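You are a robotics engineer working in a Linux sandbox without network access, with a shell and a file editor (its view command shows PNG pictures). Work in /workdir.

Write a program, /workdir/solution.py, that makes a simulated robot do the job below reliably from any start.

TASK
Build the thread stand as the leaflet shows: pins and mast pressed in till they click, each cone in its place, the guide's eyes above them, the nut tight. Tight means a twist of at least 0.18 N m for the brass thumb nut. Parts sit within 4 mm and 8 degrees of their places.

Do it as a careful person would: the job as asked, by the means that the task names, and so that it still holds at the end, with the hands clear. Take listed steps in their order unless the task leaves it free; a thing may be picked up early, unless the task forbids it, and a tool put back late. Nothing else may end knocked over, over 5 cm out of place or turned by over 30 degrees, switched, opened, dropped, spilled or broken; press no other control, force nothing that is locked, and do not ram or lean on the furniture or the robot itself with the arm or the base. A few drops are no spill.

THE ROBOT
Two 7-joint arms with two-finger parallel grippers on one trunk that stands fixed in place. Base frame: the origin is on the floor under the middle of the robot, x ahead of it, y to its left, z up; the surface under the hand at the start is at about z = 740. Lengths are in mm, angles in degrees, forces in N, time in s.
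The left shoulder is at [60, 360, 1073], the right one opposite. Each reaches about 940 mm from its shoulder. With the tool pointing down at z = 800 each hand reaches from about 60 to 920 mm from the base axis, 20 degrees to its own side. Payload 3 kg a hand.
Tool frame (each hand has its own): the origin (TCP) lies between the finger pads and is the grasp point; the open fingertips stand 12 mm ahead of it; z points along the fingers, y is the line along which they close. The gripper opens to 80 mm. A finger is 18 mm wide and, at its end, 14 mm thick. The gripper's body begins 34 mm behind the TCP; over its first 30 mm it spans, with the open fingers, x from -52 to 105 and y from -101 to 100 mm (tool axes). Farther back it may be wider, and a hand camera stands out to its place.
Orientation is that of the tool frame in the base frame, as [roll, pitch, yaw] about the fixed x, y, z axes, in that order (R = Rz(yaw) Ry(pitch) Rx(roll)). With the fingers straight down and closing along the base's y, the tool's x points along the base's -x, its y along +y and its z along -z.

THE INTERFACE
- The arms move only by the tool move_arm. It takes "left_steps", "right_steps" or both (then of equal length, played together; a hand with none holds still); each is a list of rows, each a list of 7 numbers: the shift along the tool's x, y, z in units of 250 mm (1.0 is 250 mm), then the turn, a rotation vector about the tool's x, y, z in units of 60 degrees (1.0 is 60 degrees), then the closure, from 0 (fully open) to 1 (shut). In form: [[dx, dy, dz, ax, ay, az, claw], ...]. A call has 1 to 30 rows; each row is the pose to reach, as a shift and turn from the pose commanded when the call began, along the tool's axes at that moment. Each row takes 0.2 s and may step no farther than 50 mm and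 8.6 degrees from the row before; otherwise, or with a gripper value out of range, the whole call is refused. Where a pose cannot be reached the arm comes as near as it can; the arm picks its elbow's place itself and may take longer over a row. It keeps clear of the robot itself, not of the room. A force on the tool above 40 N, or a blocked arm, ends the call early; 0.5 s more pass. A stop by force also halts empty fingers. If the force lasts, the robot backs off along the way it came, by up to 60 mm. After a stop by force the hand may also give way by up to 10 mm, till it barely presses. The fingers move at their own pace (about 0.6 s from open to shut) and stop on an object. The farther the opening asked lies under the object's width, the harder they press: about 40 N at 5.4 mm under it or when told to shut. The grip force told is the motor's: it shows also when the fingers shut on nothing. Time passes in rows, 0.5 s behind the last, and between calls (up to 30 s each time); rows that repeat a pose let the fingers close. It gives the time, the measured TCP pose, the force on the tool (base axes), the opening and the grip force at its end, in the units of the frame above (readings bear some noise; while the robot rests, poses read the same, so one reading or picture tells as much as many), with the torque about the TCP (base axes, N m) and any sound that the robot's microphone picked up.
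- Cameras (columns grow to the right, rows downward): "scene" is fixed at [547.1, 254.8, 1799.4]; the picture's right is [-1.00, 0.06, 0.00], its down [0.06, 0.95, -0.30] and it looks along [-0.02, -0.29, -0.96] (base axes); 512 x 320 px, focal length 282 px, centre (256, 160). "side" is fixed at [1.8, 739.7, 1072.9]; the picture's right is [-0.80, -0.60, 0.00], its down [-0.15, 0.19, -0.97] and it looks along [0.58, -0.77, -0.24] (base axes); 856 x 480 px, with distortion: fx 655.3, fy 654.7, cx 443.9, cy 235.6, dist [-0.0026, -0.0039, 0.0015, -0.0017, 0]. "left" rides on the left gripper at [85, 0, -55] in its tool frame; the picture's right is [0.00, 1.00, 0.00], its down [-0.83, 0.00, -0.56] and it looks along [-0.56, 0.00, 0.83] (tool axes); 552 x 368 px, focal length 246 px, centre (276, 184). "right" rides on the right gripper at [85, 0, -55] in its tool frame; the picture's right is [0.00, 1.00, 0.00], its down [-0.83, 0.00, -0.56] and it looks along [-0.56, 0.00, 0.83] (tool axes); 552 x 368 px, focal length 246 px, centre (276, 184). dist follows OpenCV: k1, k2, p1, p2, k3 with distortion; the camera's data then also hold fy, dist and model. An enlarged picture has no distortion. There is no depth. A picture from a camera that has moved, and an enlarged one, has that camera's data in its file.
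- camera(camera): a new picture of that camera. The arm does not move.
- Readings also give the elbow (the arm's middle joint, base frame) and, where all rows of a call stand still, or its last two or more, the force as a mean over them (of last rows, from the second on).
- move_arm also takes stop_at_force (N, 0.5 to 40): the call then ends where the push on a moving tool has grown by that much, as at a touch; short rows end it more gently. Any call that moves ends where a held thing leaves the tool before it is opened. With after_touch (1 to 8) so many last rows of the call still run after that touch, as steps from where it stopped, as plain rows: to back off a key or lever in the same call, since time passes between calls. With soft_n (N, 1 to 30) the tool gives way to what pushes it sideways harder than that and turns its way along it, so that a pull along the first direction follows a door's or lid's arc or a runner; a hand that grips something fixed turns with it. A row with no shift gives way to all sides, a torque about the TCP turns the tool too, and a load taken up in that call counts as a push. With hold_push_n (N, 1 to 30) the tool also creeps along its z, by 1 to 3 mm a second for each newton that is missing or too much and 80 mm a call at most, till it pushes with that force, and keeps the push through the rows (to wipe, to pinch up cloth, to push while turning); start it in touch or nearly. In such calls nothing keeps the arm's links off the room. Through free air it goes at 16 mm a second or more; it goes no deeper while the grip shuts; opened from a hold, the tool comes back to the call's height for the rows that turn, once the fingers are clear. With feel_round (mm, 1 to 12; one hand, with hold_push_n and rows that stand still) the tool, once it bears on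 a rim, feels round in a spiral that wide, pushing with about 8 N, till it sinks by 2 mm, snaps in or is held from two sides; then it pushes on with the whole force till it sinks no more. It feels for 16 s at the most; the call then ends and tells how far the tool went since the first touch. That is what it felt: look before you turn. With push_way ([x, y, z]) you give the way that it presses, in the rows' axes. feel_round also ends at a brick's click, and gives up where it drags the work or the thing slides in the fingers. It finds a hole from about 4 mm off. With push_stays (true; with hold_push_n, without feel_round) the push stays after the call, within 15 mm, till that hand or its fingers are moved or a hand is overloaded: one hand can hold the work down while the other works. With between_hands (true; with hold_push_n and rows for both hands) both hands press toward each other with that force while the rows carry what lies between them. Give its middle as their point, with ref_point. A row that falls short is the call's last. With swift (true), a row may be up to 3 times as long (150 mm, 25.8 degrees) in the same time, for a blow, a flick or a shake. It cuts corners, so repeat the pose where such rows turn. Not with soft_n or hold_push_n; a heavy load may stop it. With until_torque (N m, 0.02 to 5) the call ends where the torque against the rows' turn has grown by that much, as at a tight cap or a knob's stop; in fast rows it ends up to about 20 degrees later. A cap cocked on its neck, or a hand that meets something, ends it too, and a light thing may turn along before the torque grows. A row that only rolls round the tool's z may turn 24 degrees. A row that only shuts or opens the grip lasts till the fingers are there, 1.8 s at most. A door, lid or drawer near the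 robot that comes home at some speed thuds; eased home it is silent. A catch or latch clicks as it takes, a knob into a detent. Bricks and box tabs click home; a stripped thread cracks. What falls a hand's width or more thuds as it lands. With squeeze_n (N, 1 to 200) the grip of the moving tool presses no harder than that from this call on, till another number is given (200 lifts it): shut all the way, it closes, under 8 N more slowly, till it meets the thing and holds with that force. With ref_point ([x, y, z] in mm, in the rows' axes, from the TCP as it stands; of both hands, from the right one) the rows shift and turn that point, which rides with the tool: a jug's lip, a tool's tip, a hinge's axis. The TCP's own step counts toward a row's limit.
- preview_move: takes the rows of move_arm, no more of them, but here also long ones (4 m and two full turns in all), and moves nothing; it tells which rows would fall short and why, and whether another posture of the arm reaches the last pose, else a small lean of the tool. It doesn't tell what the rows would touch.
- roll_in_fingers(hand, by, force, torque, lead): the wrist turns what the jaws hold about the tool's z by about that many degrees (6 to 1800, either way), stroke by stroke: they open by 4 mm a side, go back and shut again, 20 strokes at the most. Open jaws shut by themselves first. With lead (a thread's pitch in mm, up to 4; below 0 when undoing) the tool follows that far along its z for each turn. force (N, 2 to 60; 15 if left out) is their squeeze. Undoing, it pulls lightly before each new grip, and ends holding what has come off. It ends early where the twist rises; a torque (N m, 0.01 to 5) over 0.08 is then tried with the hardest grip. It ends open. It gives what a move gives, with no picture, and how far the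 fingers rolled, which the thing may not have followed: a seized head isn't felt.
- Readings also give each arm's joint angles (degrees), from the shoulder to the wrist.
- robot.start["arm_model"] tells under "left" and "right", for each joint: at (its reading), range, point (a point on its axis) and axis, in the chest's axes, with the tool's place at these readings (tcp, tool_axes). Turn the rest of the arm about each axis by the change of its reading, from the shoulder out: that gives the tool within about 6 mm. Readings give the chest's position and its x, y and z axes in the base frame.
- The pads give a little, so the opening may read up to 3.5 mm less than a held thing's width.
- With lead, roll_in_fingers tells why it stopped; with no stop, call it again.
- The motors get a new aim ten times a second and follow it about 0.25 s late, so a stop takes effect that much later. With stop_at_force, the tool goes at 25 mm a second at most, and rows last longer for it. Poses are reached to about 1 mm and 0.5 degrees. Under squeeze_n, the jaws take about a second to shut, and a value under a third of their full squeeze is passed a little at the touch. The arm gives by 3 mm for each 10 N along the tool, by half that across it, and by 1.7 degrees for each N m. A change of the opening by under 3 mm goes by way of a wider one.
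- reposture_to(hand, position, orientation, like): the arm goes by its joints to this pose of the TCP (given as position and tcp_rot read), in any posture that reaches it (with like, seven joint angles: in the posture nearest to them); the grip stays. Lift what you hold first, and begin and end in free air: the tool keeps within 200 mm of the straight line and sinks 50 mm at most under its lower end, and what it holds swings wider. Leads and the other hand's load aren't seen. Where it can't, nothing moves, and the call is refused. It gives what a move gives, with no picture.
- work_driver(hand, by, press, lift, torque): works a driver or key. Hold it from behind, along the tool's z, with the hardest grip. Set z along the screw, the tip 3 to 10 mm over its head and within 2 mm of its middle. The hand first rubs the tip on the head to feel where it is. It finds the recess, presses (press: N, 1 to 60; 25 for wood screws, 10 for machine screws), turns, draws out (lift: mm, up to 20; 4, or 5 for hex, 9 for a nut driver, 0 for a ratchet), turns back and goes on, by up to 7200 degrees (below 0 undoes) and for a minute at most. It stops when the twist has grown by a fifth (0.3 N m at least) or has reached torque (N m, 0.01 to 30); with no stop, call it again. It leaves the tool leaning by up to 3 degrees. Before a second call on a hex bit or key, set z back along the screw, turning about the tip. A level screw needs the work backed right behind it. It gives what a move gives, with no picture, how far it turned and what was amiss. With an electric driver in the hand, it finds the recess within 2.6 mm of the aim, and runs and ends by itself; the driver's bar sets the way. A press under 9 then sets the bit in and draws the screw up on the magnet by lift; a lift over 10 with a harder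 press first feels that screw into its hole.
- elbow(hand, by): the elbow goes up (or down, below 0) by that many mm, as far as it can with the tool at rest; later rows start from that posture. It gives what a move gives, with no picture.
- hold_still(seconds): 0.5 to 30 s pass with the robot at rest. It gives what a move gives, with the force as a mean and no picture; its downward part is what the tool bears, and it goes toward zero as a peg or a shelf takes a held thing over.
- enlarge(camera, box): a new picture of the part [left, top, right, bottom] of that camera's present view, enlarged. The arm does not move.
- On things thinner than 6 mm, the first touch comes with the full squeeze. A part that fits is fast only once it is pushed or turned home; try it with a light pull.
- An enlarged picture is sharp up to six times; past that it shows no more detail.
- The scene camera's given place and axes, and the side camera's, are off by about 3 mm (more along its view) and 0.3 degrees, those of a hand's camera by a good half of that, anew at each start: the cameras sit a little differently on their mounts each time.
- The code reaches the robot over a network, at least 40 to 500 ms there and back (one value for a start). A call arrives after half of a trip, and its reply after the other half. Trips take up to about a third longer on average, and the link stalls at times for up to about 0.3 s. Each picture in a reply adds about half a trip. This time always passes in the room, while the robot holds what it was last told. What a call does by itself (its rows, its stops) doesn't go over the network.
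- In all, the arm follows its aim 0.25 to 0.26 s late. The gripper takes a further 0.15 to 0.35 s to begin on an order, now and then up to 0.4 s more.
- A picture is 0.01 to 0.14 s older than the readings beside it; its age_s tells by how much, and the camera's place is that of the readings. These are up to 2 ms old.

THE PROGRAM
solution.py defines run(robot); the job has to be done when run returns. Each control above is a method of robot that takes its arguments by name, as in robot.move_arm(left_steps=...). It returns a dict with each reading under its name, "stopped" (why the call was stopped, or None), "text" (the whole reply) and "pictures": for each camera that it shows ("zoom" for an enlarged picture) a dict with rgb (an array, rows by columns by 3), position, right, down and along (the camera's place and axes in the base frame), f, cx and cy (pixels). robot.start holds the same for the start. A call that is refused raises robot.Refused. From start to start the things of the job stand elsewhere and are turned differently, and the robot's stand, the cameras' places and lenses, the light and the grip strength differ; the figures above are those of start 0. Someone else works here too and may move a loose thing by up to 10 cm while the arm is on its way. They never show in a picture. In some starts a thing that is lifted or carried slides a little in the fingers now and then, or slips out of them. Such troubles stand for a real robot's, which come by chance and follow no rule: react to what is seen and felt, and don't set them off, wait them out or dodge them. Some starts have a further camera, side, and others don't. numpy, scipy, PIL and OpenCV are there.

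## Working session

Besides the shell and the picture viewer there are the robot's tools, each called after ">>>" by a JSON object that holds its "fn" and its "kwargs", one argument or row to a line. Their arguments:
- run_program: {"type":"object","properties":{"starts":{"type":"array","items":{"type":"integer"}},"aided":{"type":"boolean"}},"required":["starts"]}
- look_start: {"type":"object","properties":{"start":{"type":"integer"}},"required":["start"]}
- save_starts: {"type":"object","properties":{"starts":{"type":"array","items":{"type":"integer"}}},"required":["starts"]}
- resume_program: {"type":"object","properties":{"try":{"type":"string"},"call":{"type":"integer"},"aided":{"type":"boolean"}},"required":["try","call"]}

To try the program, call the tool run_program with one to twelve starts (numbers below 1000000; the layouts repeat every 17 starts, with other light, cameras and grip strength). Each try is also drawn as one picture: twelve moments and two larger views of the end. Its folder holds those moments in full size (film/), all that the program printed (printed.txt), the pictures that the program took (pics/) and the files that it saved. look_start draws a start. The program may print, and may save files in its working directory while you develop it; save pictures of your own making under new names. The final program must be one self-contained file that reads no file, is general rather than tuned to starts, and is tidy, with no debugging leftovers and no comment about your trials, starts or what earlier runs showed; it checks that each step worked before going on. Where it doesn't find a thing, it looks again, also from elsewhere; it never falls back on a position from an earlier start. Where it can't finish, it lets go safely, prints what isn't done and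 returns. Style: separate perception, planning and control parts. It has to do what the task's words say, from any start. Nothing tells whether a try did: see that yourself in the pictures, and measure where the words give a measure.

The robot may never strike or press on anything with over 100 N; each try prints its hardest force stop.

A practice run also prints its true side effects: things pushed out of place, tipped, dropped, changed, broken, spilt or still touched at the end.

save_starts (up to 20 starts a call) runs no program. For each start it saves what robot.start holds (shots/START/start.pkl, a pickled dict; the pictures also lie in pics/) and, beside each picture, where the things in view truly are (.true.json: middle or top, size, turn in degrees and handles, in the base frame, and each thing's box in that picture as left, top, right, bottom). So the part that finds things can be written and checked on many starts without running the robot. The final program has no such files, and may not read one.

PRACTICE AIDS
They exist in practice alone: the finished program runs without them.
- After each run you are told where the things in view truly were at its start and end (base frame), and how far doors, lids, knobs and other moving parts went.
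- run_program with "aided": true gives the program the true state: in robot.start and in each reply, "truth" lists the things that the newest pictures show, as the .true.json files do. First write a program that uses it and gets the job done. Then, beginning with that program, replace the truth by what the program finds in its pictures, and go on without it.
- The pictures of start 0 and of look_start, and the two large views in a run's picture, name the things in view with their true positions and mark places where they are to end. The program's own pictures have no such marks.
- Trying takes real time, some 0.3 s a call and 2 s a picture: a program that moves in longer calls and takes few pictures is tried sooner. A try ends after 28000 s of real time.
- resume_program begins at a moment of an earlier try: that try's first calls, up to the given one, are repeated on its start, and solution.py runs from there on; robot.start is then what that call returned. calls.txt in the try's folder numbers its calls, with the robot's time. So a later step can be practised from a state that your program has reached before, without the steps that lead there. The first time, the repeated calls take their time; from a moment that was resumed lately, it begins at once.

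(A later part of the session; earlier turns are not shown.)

View /workdir/pics/scenes0.png

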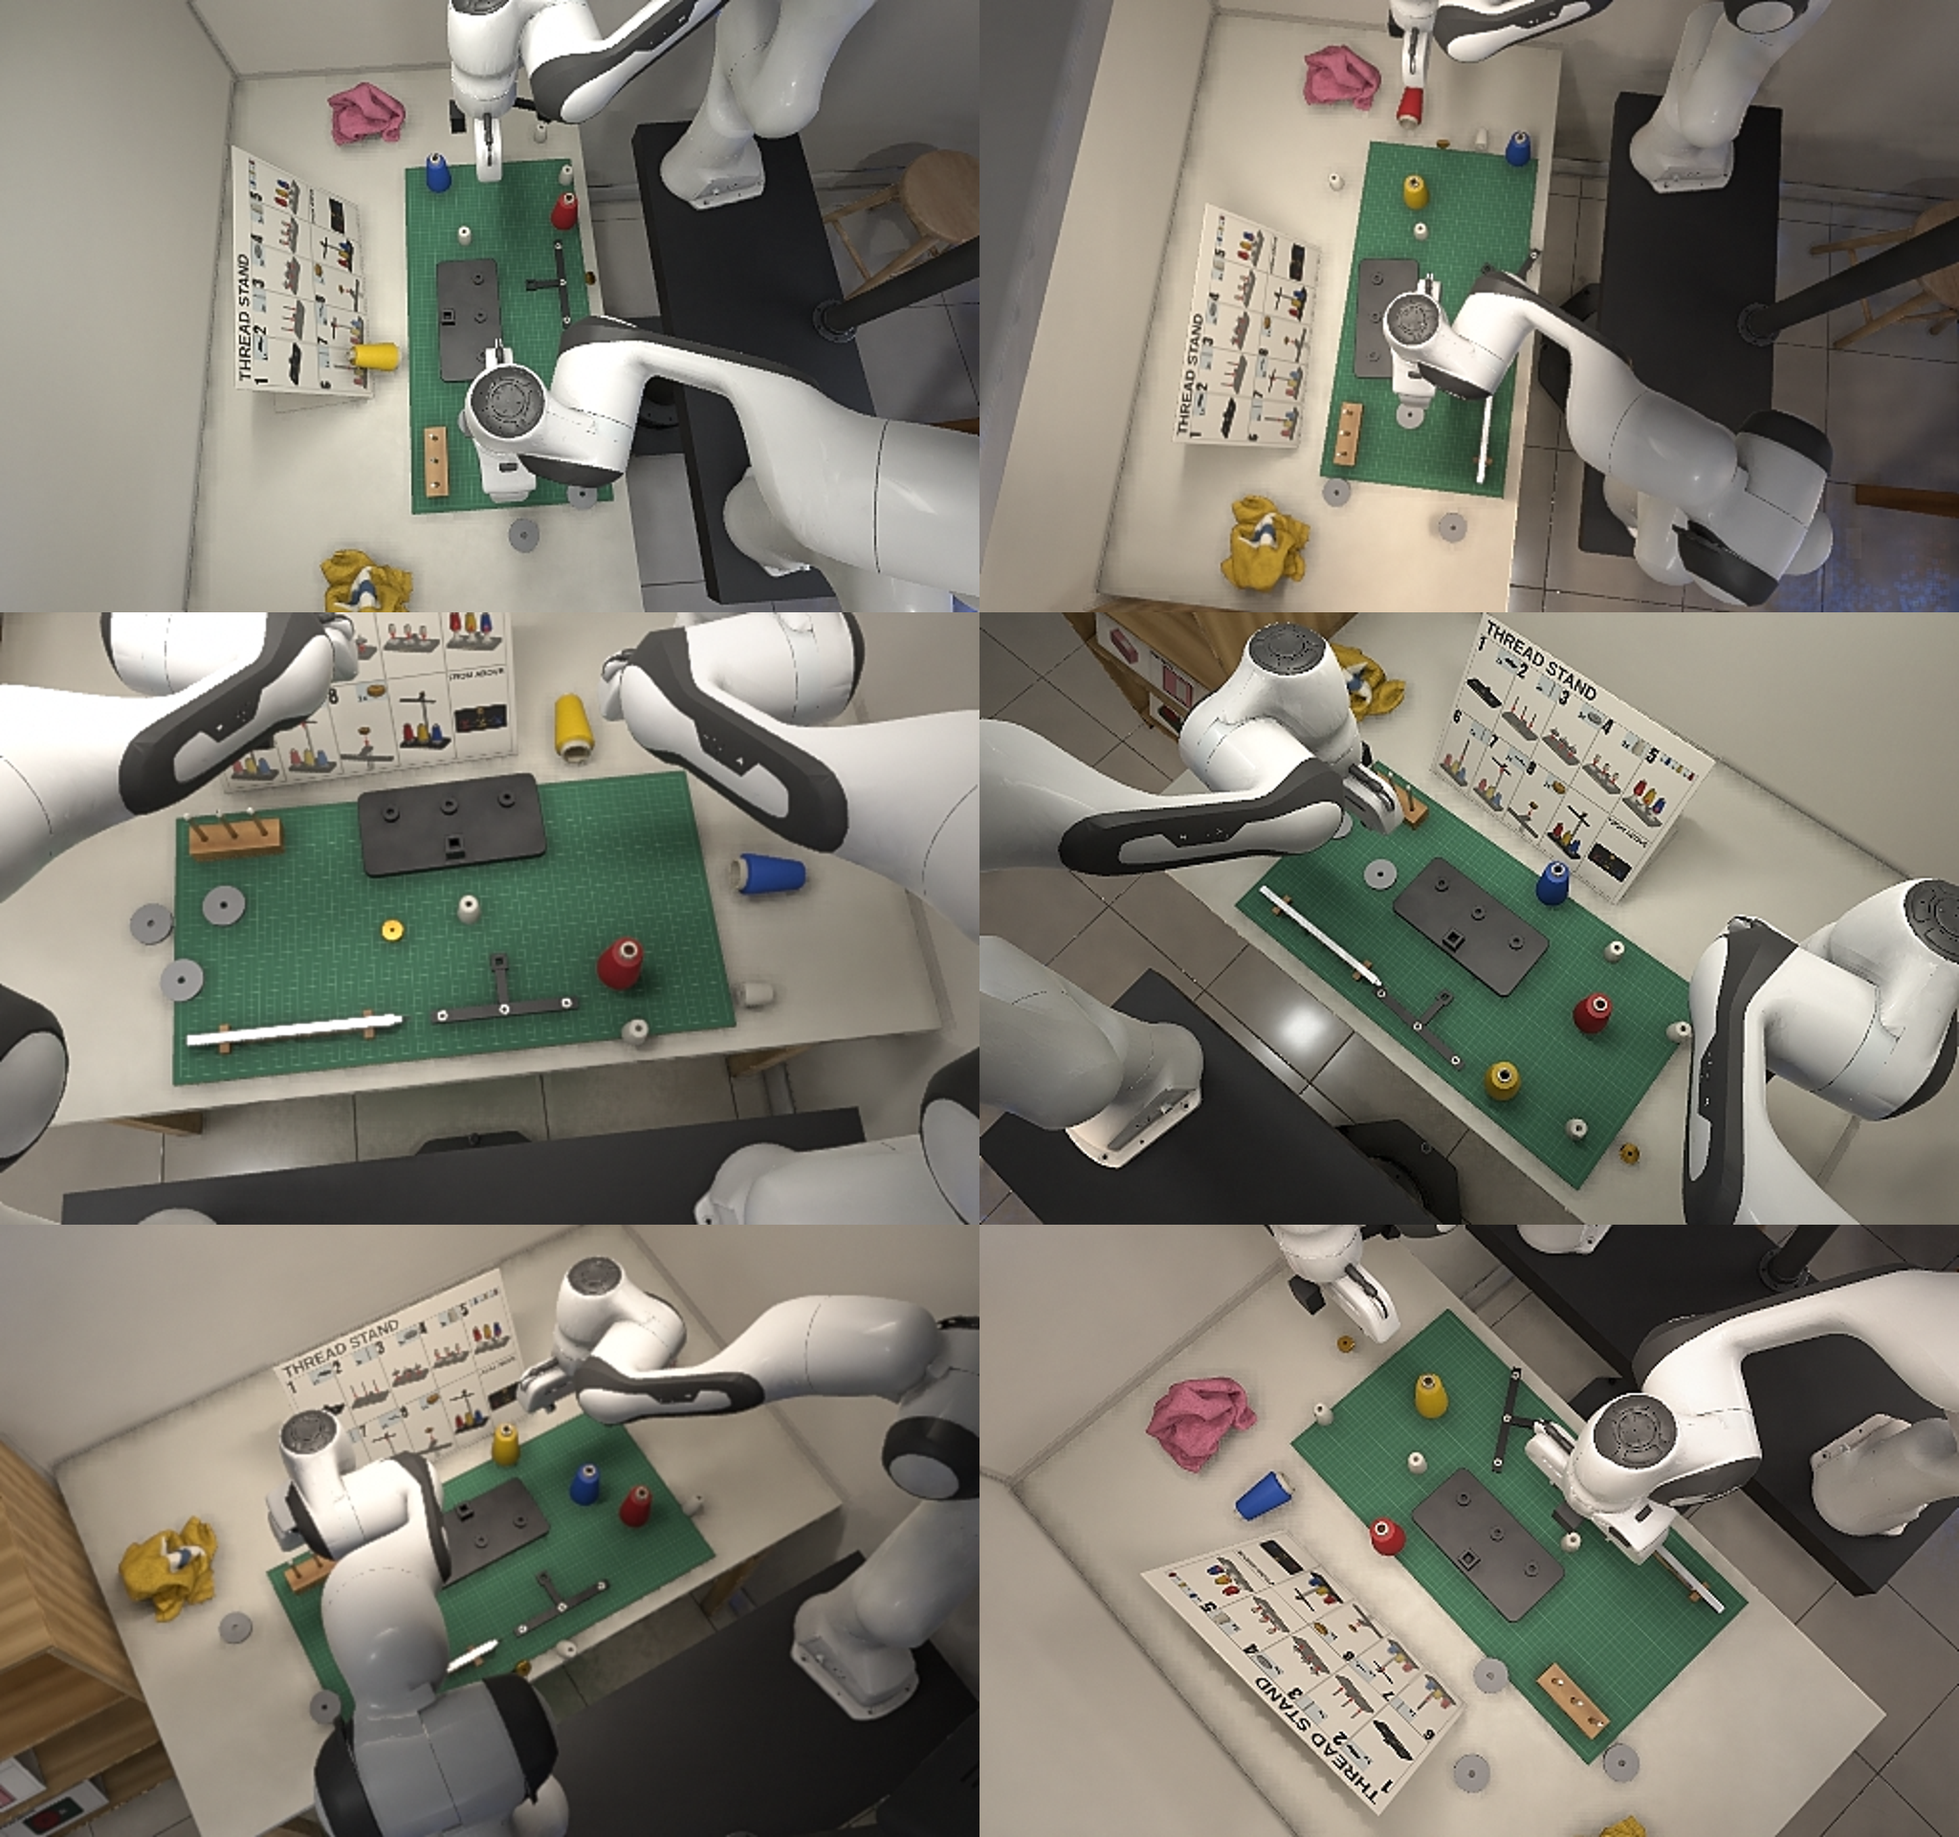

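View /workdir/pics/scenes1.png

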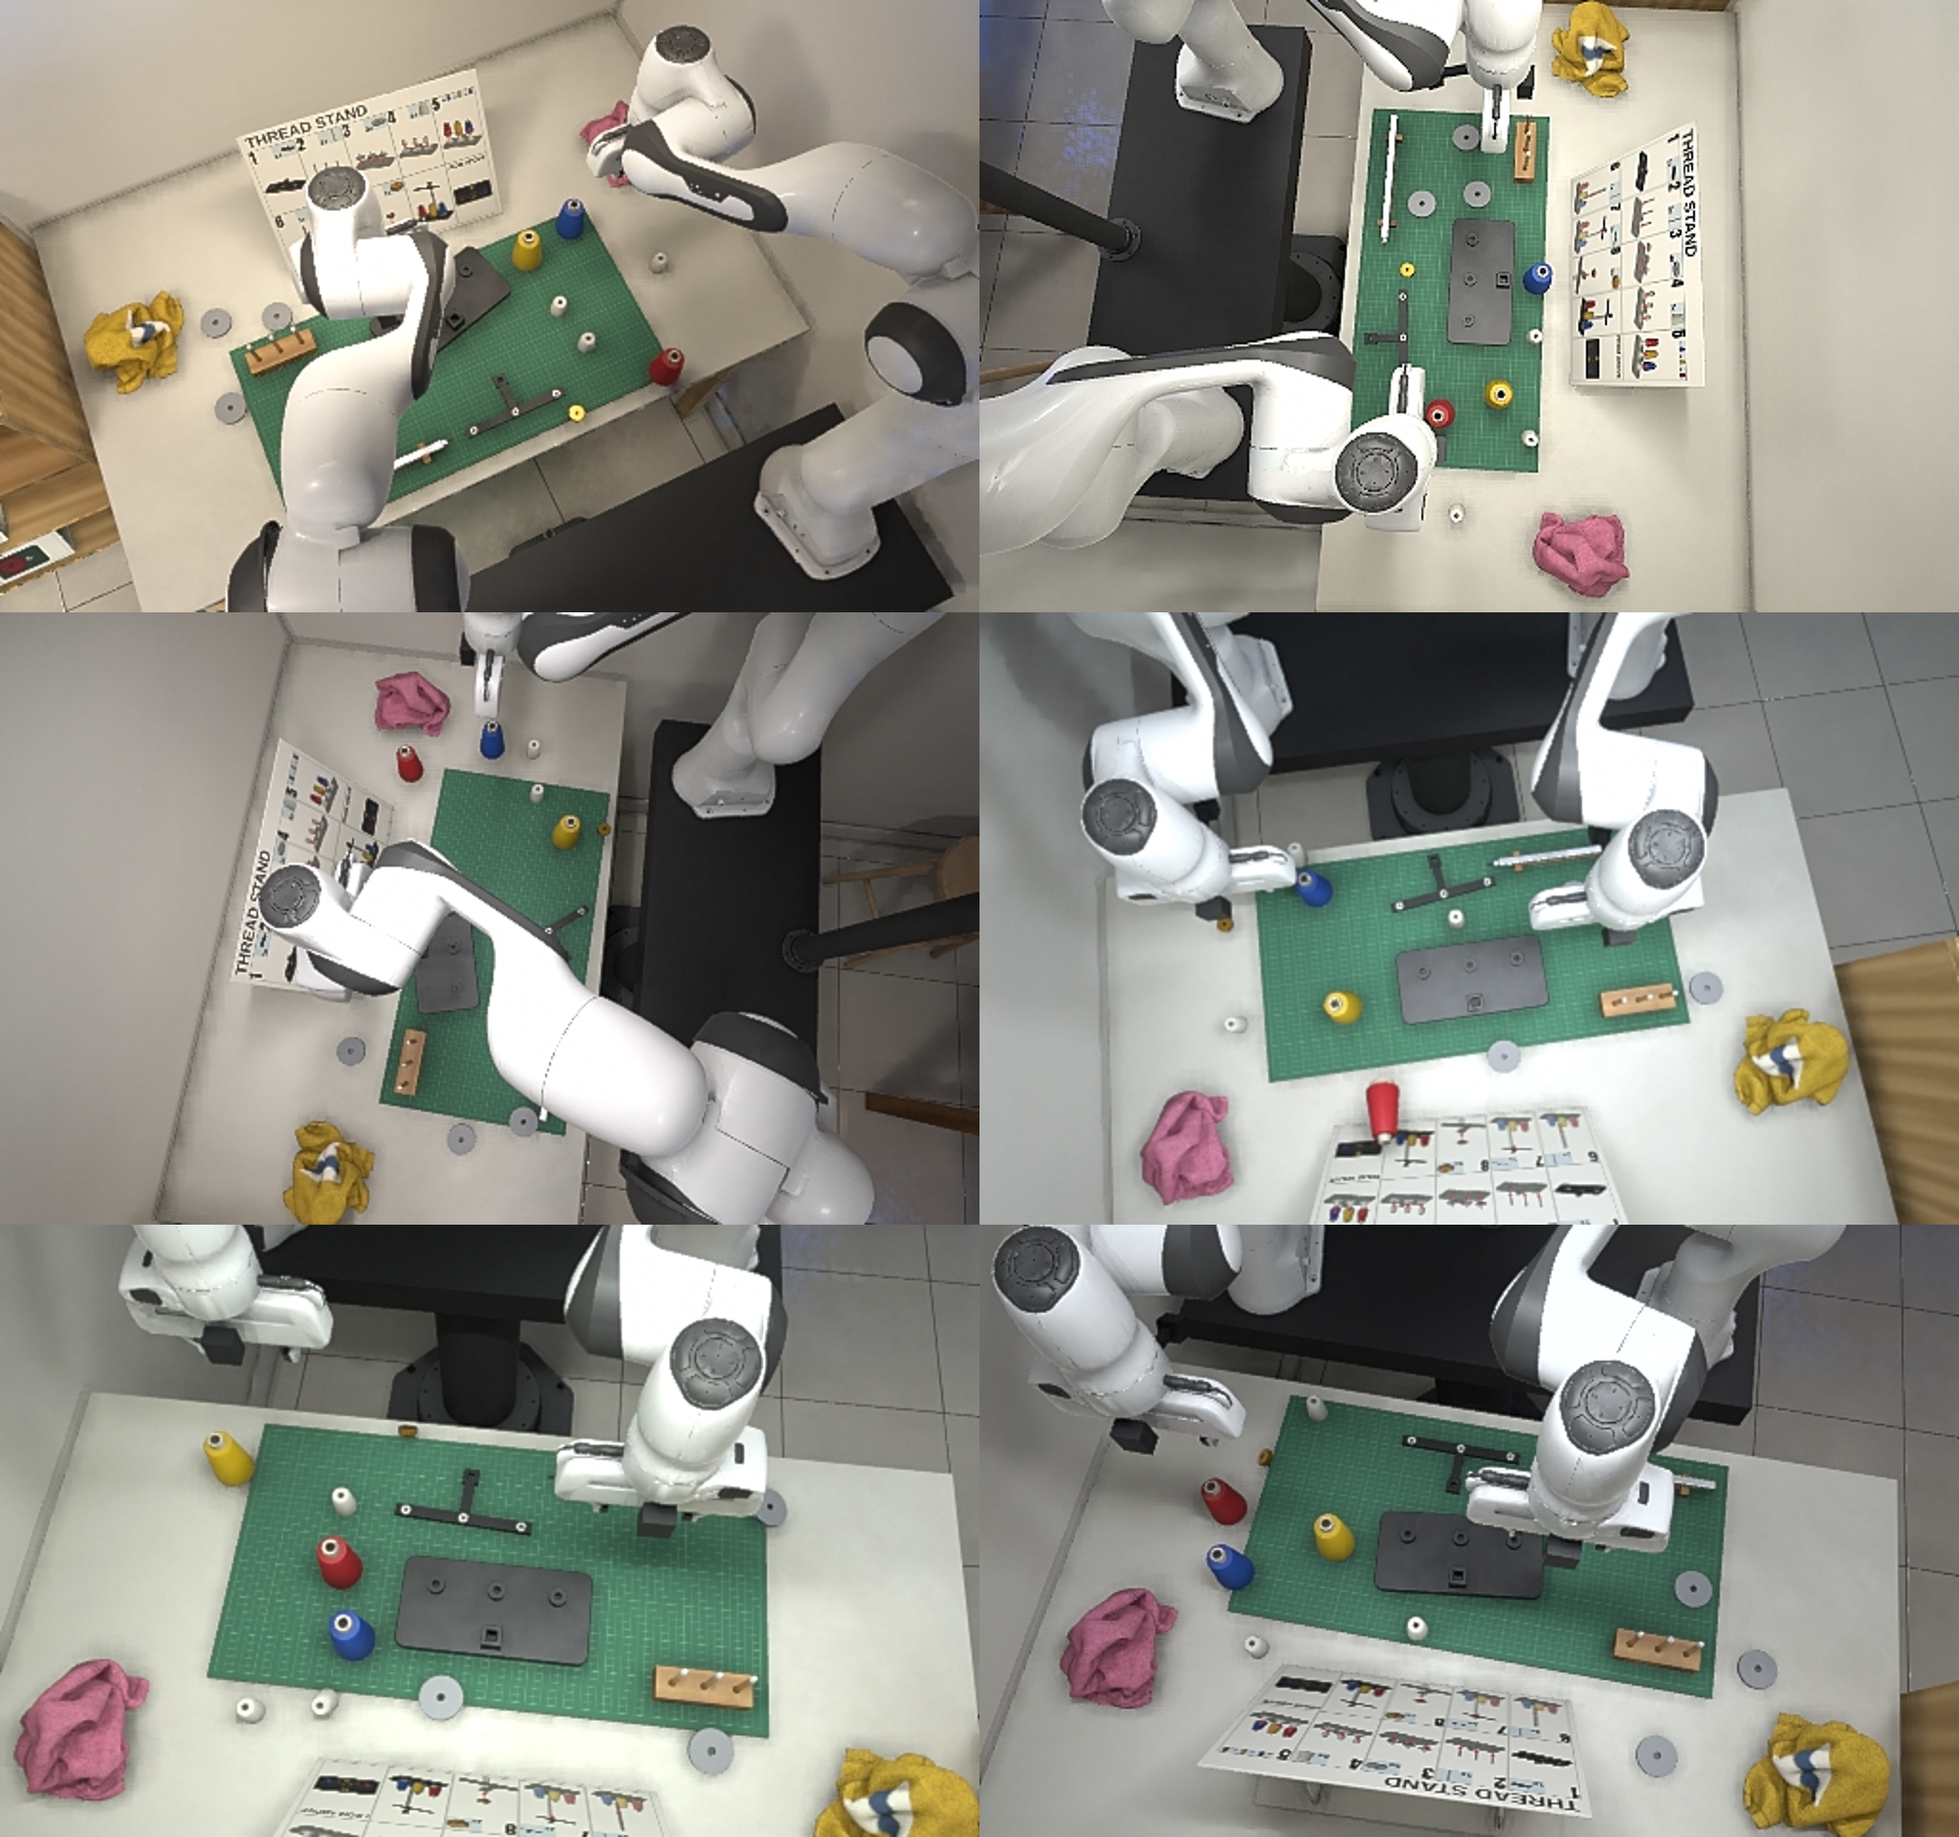

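View /workdir/pics/scenes2.png

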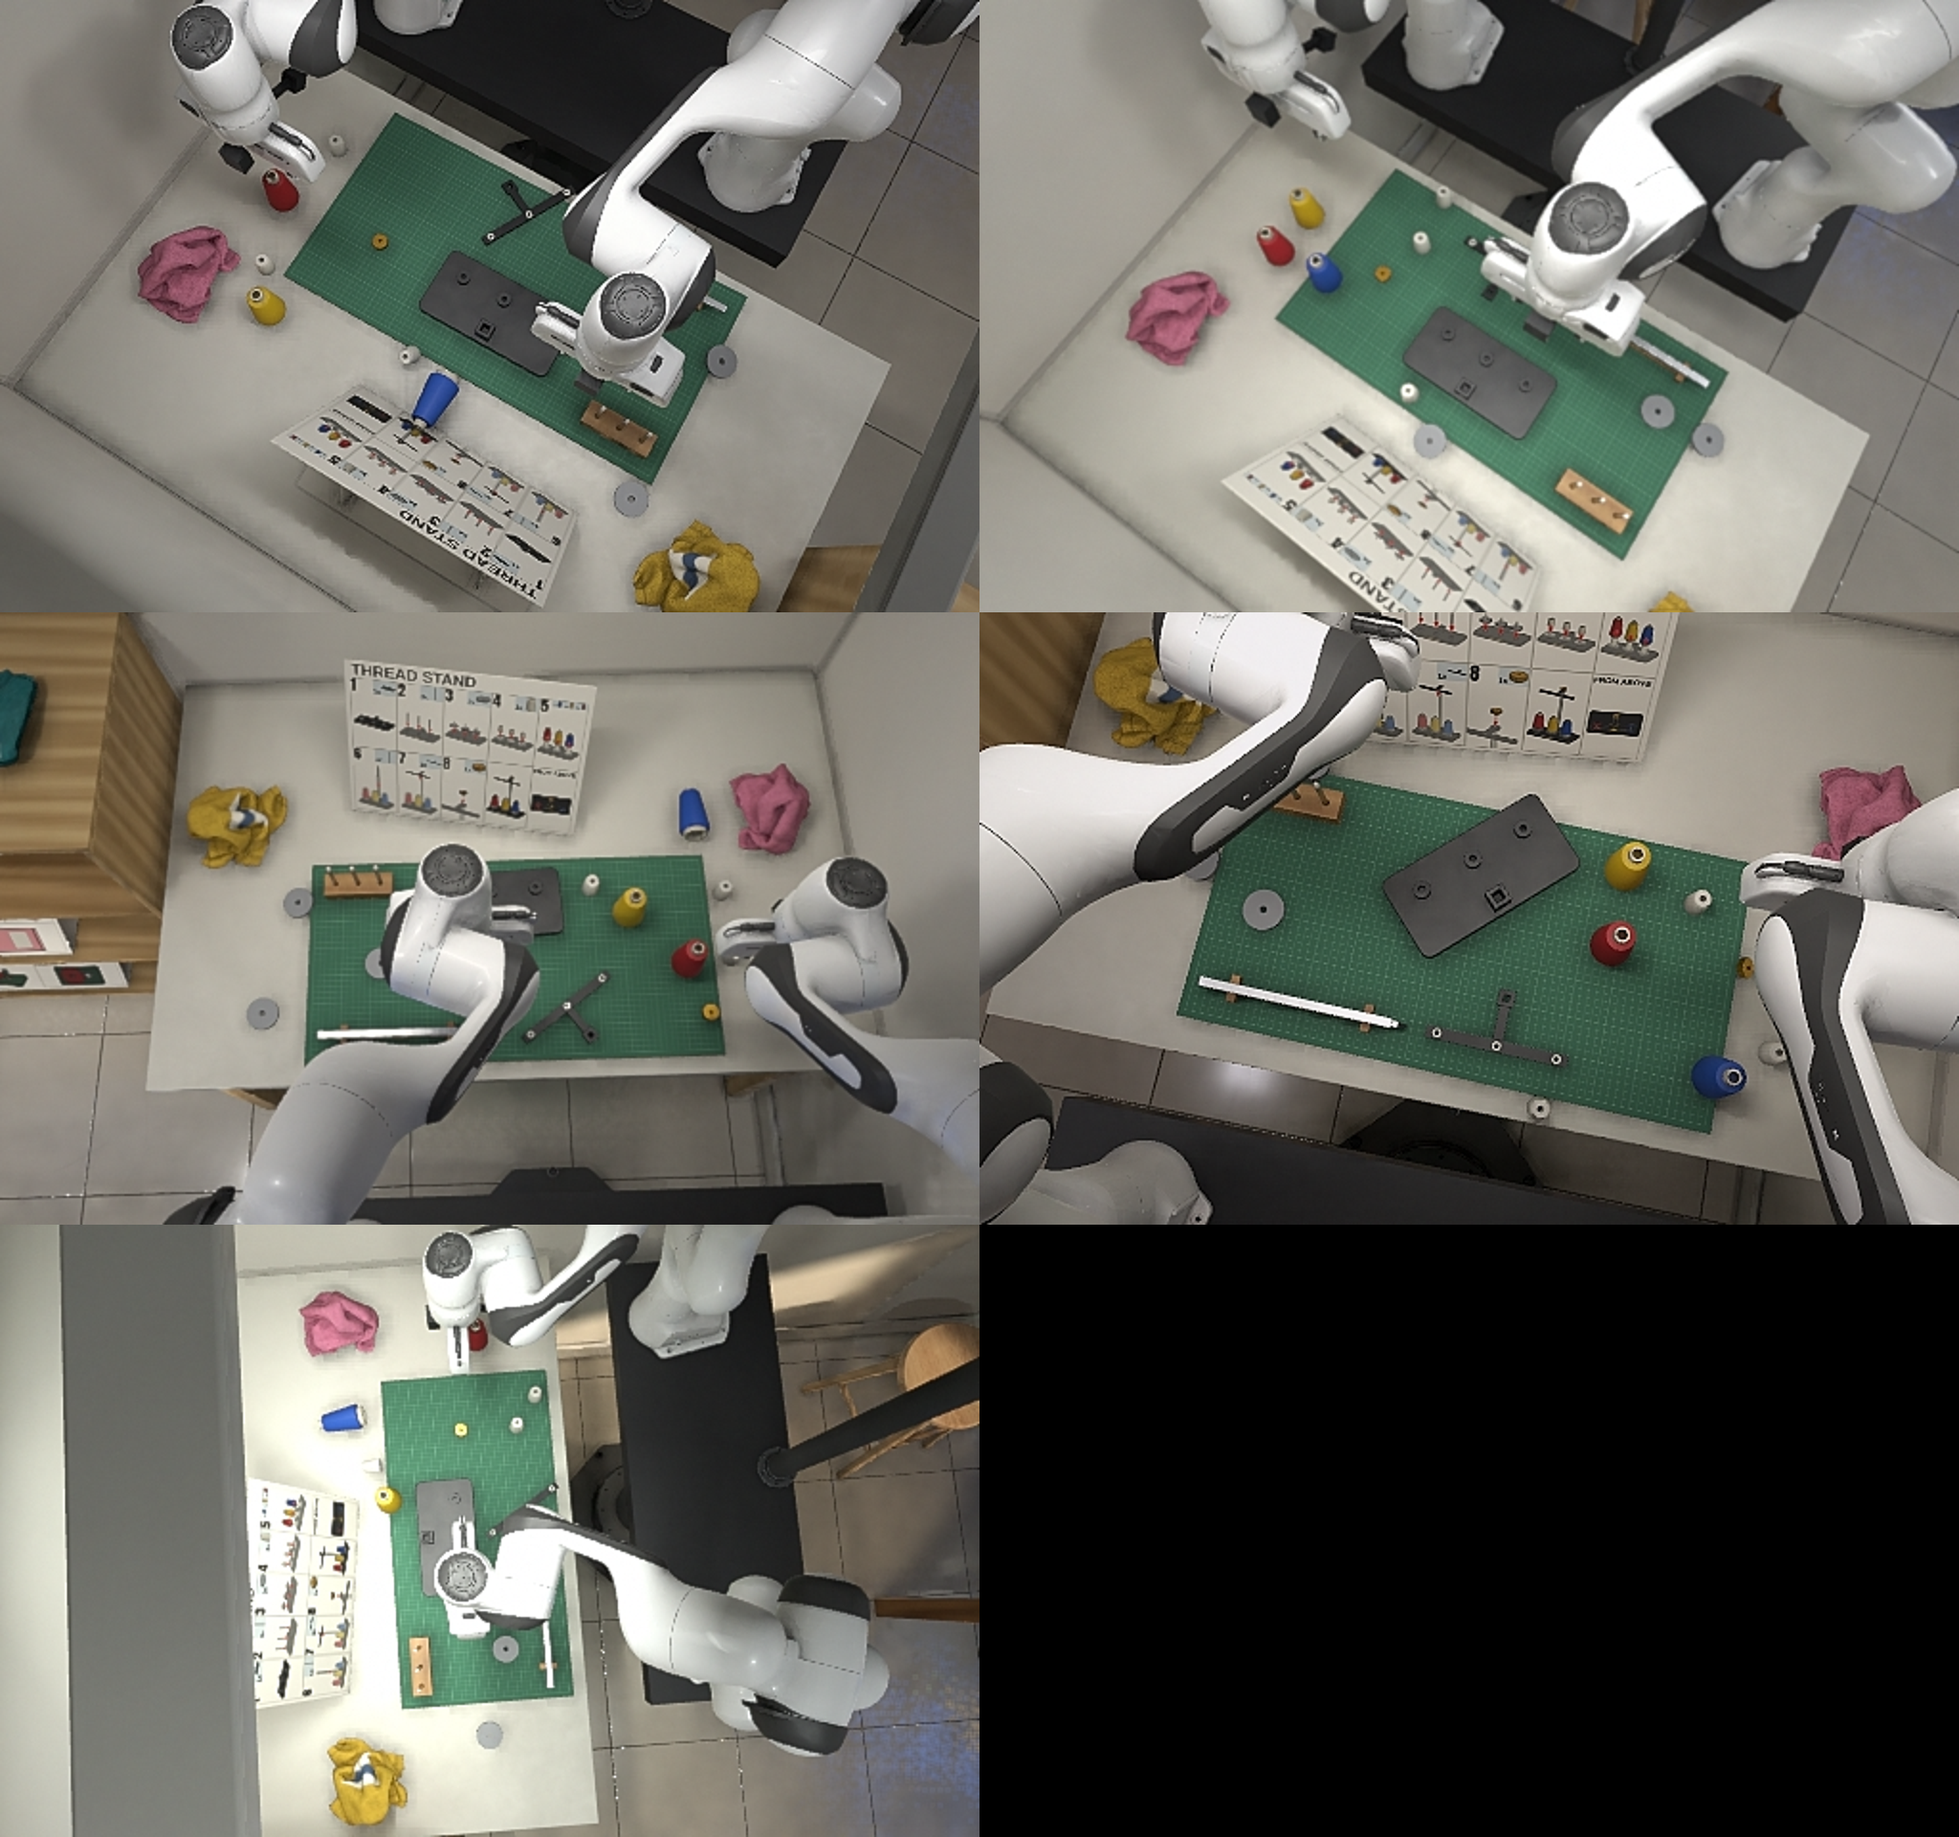

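```bash
mkdir -p /workdir/dev; cd /workdir; cat > dev/base0.py <<'E'
import numpy as np, cv2, pickle, json
from scipy.spatial.transform import Rotation as Rot
def rpy(r): return Rot.from_euler('xyz', r, degrees=True).as_matrix()
def rz(a): return Rot.from_euler('z', a, degrees=True).as_matrix()
def ry(a): return Rot.from_euler('y', a, degrees=True).as_matrix()
def rx(a): return Rot.from_euler('x', a, degrees=True).as_matrix()
DOWN=np.array([[-1.,0,0],[0,1,0],[0,0,-1]])
class Arm:
    def __init__(s, robot, name):
        s.robot=robot; s.name=name; s.r=robot.start; s.claw=1-s.r[name+'_opening']/80 if s.r[name+'_finger_force']<1 else 1.0
        s.claw=float(np.clip(s.claw,0,1))
    @property
    def p(s): return np.array(s.r[s.name+'_position'],float)
    @property
    def R(s): return rpy(s.r[s.name+'_tcp_rot'])
    def rows(s, p, R, claw=None, step=40., ang=8., hold=0):
        if claw is None: claw=s.claw
        d=s.R.T@(np.array(p,float)-s.p); w=Rot.from_matrix(s.R.T@R).as_rotvec(degrees=True)
        n=max(1,int(np.ceil(max(np.linalg.norm(d)/step,np.linalg.norm(w)/ang))))
        rows=[list(d*k/n/250)+list(w*k/n/60)+[claw] for k in range(1,n+1)]
        return rows+[rows[-1]]*hold
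    def go(s,p,R=None,claw=None,step=40.,ang=8.,hold=0,**kw):
        if R is None: R=s.R
        while True:
            rows=s.rows(p,R,claw,step,ang,hold)
            s.r=s.robot.move_arm(**{s.name+'_steps':[[float(x) for x in r] for r in rows[:30]]},**kw)
            if claw is not None: s.claw=claw
            if len(rows)<=30 or s.r['stopped']: break
        print(s.name,'go',np.round(p,1),'->',s.p,s.r[s.name+'_tcp_rot'],'F',s.r[s.name+'_force'],'op',s.r[s.name+'_opening'],s.r[s.name+'_finger_force'],'stop',s.r['stopped'],'t',s.r['time'])
        return s.r
def proj(pic,P):
    d=np.asarray(P,float)-pic['position']; z=d@pic['along']
    return np.stack([pic['cx']+pic['f']*(d@pic['right'])/z, pic['cy']+pic['f']*(d@pic['down'])/z],-1)
def save(name,pic):
    cv2.imwrite(name+'.png',pic['rgb'][...,::-1]); pickle.dump(pic,open(name+'.pkl','wb'))
def zoom(robot,cam,pic,P,half):
    u=proj(pic,P); H,W=pic['rgb'].shape[:2]
    h=half*pic['f']/((np.array(P)-pic['position'])@pic['along'])
    box=[max(0,u[0]-h*1.5),max(0,u[1]-h),min(W,u[0]+h*1.5),min(H,u[1]+h)]
    r=robot.enlarge(camera=cam,box=[int(b) for b in box])
    return r['pictures']['zoom']
E
cat dev/base0.py > solution.py; cat >> solution.py <<'E'
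def run(robot):
    L=Arm(robot,'left'); R=Arm(robot,'right')
    T=robot.start['truth']; print(T)
    print(dir(robot))
    R.go([450,-300,1050])
    r=L.go([620,200,1000],DOWN@ry(-35)); print(r['text']); print(r.keys(), r['pictures'].keys())
    r=robot.camera(camera='left'); pic=r['pictures']['left']; save('leaf',pic); print(r['text'])
    for i,b in enumerate([[100,40,452,275],[130,60,290,170],[270,60,430,170],[130,150,290,260],[270,150,430,260]]):
        r=robot.enlarge(camera='left',box=b); z=r['pictures']['zoom']; save(f'leaf{i}',z); print(z['rgb'].shape,z['f'],z['cx'],z['cy'],r['text'][:300])
E
```

```text
(no output)
```

>>> {"fn": "run_program", "kwargs": {
  "starts": [3],
  "aided": true
}}

```text
start 3: the program ran to its end; ended at 4 s after 8 calls; force stops 0; side effects: none; picture: runs/002_start3/film.png
truly, at the start (base frame, mm): thread stand base middle [549.0, 121.0, 771.0], turned 89.0 degrees; grey cone disc middle [442.0, 548.0, 744.0], turned 11.0 degrees; white cone insert middle [615.0, -246.0, 768.0], turned -180.0 degrees; red thread cone middle [548.0, -124.0, 800.0], turned -118.0 degrees; grey cone disc middle [526.0, 300.0, 753.0], turned -12.0 degrees; white cone insert middle [396.0, -206.0, 768.0], turned -134.0 degrees; yellow thread cone middle [381.0, -77.0, 800.0], turned 91.0 degrees; grey cone disc middle [550.0, 425.0, 753.0], turned -133.0 degrees; white cone insert middle [659.0, -93.0, 768.0], turned -19.0 degrees; blue thread cone middle [683.0, 51.0, 800.0], turned 171.0 degrees; thread guide middle [399.0, 78.0, 754.0], turned -93.0 degrees; steel spool pin middle [648.0, 410.0, 804.0], turned -90.0 degrees; steel spool pin middle [648.0, 370.0, 804.0], turned -90.0 degrees; steel spool pin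 middle [648.0, 330.0, 804.0], turned -90.0 degrees; square mast middle [378.0, 294.0, 769.0], turned 110.0 degrees; brass thumb nut middle [419.0, -289.0, 747.0], turned -66.0 degrees
truly, at the end (base frame, mm): thread stand base middle [549.0, 121.0, 771.0], turned 89.0 degrees; grey cone disc middle [442.0, 548.0, 744.0], turned 11.0 degrees; white cone insert middle [615.0, -246.0, 768.0], turned -180.0 degrees; red thread cone middle [548.0, -124.0, 800.0], turned -118.0 degrees; grey cone disc middle [526.0, 300.0, 753.0], turned -12.0 degrees; white cone insert middle [396.0, -206.0, 768.0], turned -134.0 degrees; yellow thread cone middle [381.0, -77.0, 800.0], turned 91.0 degrees; grey cone disc middle [550.0, 425.0, 753.0], turned -133.0 degrees; white cone insert middle [659.0, -93.0, 768.0], turned -19.0 degrees; blue thread cone middle [683.0, 51.0, 800.0], turned 171.0 degrees; thread guide middle [399.0, 78.0, 754.0], turned -93.0 degrees; steel spool pin middle [648.0, 410.0, 804.0], turned -90.0 degrees; steel spool pin middle [648.0, 370.0, 804.0], turned -90.0 degrees; steel spool pin middle [648.0, 330.0, 804.0], turned -90.0 degrees; square mast middle [378.0, 294.0, 769.0], turned 110.0 degrees; brass thumb nut middle [419.0, -289.0, 747.0], turned -66.0 degrees
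 769.0], 'size': [12.0, 12.0, 282.0], 'yaw': 110.0, 'tilt': 90, 'foot_top_z': [763.0, 775.0]}, {'name': 'brass thumb nut', 'centre': [419.0, -289.0, 747.0], 'size': [28.0, 28.0, 14.0], 'yaw': -66.0, 'tilt': 0, 'foot_top_z': [740.0, 754.0]}]
['Refused', '__class__', '__delattr__', '__dict__', '__dir__', '__doc__', '__eq__', '__firstlineno__', '__format__', '__ge__', '__getattr__', '__getattribute__', '__getstate__', '__gt__', '__hash__', '__init__', '__init_subclass__', '__le__', '__lt__', '__module__', '__ne__', '__new__', '__reduce__', '__reduce_ex__', '__repr__', '__setattr__', '__sizeof__', '__static_attributes__', '__str__', '__subclasshook__', '__weakref__', '_answer', '_n', 'start']
right go [ 450 -300 1050] -> [ 450.8 -301.8 1048.6] [180.0, 0.2, -179.9] F [-0.3, 0.4, -1.1] op 80.0 0.0 stop None t 1.4
left go [ 620  200 1000] -> [618.8 201.  998.7] [179.6, 35.0, 179.9] F [-0.3, -0.1, -0.2] op 79.8 0.1 stop None t 3.0
time: 3.0
left_position: [618.8, 201.0, 998.7]
left_tcp_rot: [179.6, 35.0, 179.9]
left_force: [-0.3, -0.1, -0.2]
left_moment: [0.01, 0.01, -0.01]
left_opening: 79.8
left_finger_force: 0.1
left_joint angles: [-0.2, 3.6, 12.0, 136.1, -52.4, 9.7, 61.2]
left_elbow: [160.3, 343.5, 1383.2]
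right_position: [450.7, -302.1, 1049.3]
right_tcp_rot: [-180.0, 0.0, -180.0]
right_force: [0.2, -0.7, 0.3]
right_moment: [-0.02, -0.03, 0.0]
right_opening: 80.0
right_finger_force: 0.1
right_joint angles: [5.1, -25.4, 3.2, 148.0, 1.6, 57.4, 7.1]
right_elbow: [-1.7, -360.7, 1394.1]
left joints allow a turn about the tool's z of: [270.0, -60.0]
chest position: [-0.1, 0.0, 1072.9]
chest axes: [[1.0, 0.0, 0.0001], [0.0, 1.0, 0.0], [-0.0001, 0.0, 1.0]]
dict_keys(['stopped', 'text', 'time', 'left_position', 'left_tcp_rot', 'left_force', 'left_moment', 'left_opening', 'left_finger_force', 'left_joint angles', 'left_elbow', 'right_position', 'right_tcp_rot', 'right_force', 'right_moment', 'right_opening', 'right_finger_force', 'right_joint angles', 'right_elbow', "left joints allow a turn about the tool's z of", 'chest position', 'chest axes', 'truth', 'pictures']) dict_keys([])
taken
(368, 552, 3) 385.5 276.0 225.5 1.57 times; it has an f, cx and cy of its own
(368, 552, 3) 823.7 496.8 414.8 3.35 times; it has an f, cx and cy of its own
(368, 552, 3) 823.7 28.4 414.8 3.35 times; it has an f, cx and cy of its own
(368, 552, 3) 823.7 496.8 113.7 3.35 times; it has an f, cx and cy of its own
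(368, 552, 3) 823.7 28.4 113.7 3.35 times; it has an f, cx and cy of its own
```

```bash
cd /workdir; ls runs/002_start3 runs/002_start3/*/ ; cat runs/002_start3/calls.txt; cat > dev/tile.py <<'E'
import sys
from PIL import Image, ImageDraw
import os
def tile(files,out,cols=2,scale=1.0,flip=False):
    ims=[Image.open(f).convert('RGB') for f in files]
    if flip: ims=[i.rotate(180) for i in ims]
    w=int(max(i.width for i in ims)*scale); h=int(max(i.height for i in ims)*scale)
    W=Image.new('RGB',(w*cols,h*((len(ims)+cols-1)//cols)))
    for k,i in enumerate(ims):
        i=i.resize((int(i.width*scale),int(i.height*scale)),Image.BICUBIC)
        ImageDraw.Draw(i).text((3,3),os.path.basename(files[k]),fill=(255,0,255))
        W.paste(i,((k%cols)*w,(k//cols)*h))
    W.save(out)
if __name__=='__main__':
    a=sys.argv
    tile(a[5:],a[1],int(a[2]),float(a[3]),a[4]=='1')
E
python3 dev/tile.py pics/t.png 2 1.3 1 runs/002_start3/leaf*.png
```

```text
runs/002_start3:
calls.txt
film
film.png
leaf.pkl
leaf.png
leaf0.pkl
leaf0.png
leaf1.pkl
leaf1.png
leaf2.pkl
leaf2.png
leaf3.pkl
leaf3.png
leaf4.pkl
leaf4.png
pics
printed.txt
solution.py

runs/002_start3/film/:
00_0s.png
01_0s.png
02_0s.png
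03_0s.png
04_0s.png
05_0s.png
06_4s.png
07_4s.png
08_4s.png
09_4s.png
10_4s.png
11_4s.png

runs/002_start3/pics/:
000_left.json
000_left.png
000_right.json
000_right.png
000_scene.json
000_scene.png
000_side.json
000_side.png
003_left.json
003_left.png
004_zoom.json
004_zoom.png
005_zoom.json
005_zoom.png
006_zoom.json
006_zoom.png
007_zoom.json
007_zoom.png
008_zoom.json
008_zoom.png
1 1.4 s move_arm
2 3.0 s move_arm
3 3.1 s camera
4 3.3 s enlarge
5 3.4 s enlarge
6 3.6 s enlarge
7 3.7 s enlarge
8 3.9 s enlarge
```

View /workdir/pics/t.png

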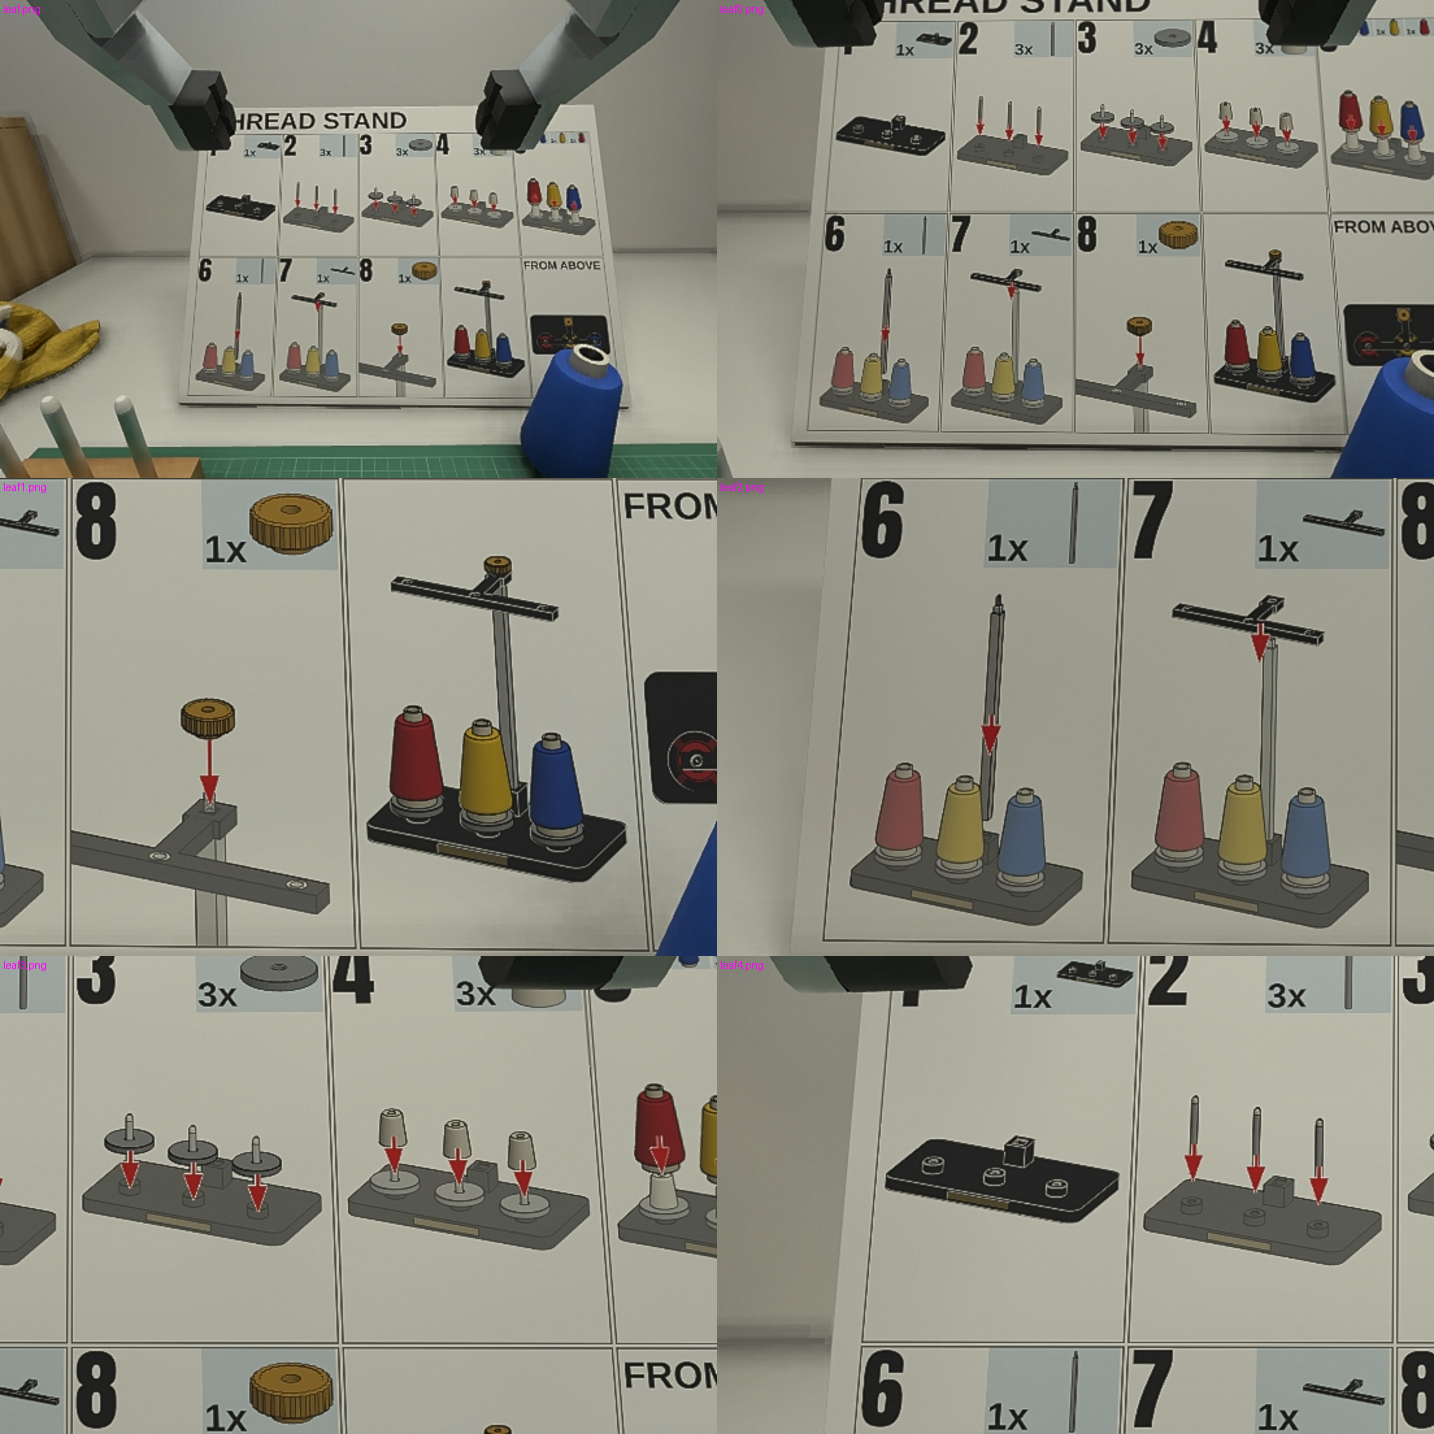

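```bash
cd /workdir; cat >> dev/base0.py <<'E'
CAM_T=np.array([85.,0,-55])
CAM_A=np.array([-0.5626,0,0.8267])
def look_pose(P,dist,tilt,yaw=0):
    R=rz(yaw)@DOWN@ry(tilt)
    return np.array(P)-R@CAM_A*dist-R@CAM_T,R
def thing(T,name): return [o for o in T if name in o['name']]
E
cat dev/base0.py > solution.py; cat >> solution.py <<'E'
def run(robot):
    L=Arm(robot,'left'); R=Arm(robot,'right')
    T=robot.start['truth']
    def shot(A,name,P,dist,tilt,half,yaw=0):
        p,Rm=look_pose(P,dist,tilt,yaw)
        A.go([A.p[0],A.p[1],max(A.p[2],950)]);A.go([p[0],p[1],max(p[2],950)],Rm); A.go(p,Rm,hold=1)
        pic=robot.camera(camera=A.name)['pictures'][A.name]
        save(name,zoom(robot,A.name,pic,P,half))
    R.go([450,-350,1050])
    shot(L,'a_base_top',[549,121,770],260,34,95)
    shot(L,'a_sock_top',[511,121,793],200,34,30)
    shot(L,'a_sock_obl',[511,121,780],200,0,35)
    shot(L,'a_boss_top',[567,121,773],200,34,25)
    shot(L,'a_boss_obl',[567,200,773],220,0,25)
    shot(L,'b_guide_top',[399,78,759],240,34,70)
    shot(L,'b_guide_hub',[432,76,759],180,34,22)
    shot(L,'b_guide_obl',[425,76,759],200,0,35)
    shot(L,'b_mast_top',[378,294,769],260,34,110)
    shot(L,'b_mast_tip',[378,170,769],180,34,22)
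    shot(L,'b_mast_foot',[378,420,769],180,34,25)
    shot(L,'c_pins',[648,370,810],220,-10,65)
    shot(L,'c_pintip',[648,370,845],200,-10,22)
    shot(L,'c_disc',[526,300,757],200,34,35)
    shot(L,'c_disc_obl',[526,300,757],200,0,35)
    L.go([L.p[0],L.p[1],1000]);L.go([500,350,1050],DOWN)
    shot(R,'d_ins_top',[615,-246,787],200,34,25)
    shot(R,'d_ins_obl',[615,-246,768],200,-10,30)
    shot(R,'d_nut_top',[419,-289,754],180,34,22)
    shot(R,'d_nut_obl',[419,-289,747],220,-20,24)
    shot(R,'d_cone_top',[548,-124,851],200,34,35)
    shot(R,'d_cone_obl',[548,-124,800],260,-15,65)
E
```

```text
(no output)
```

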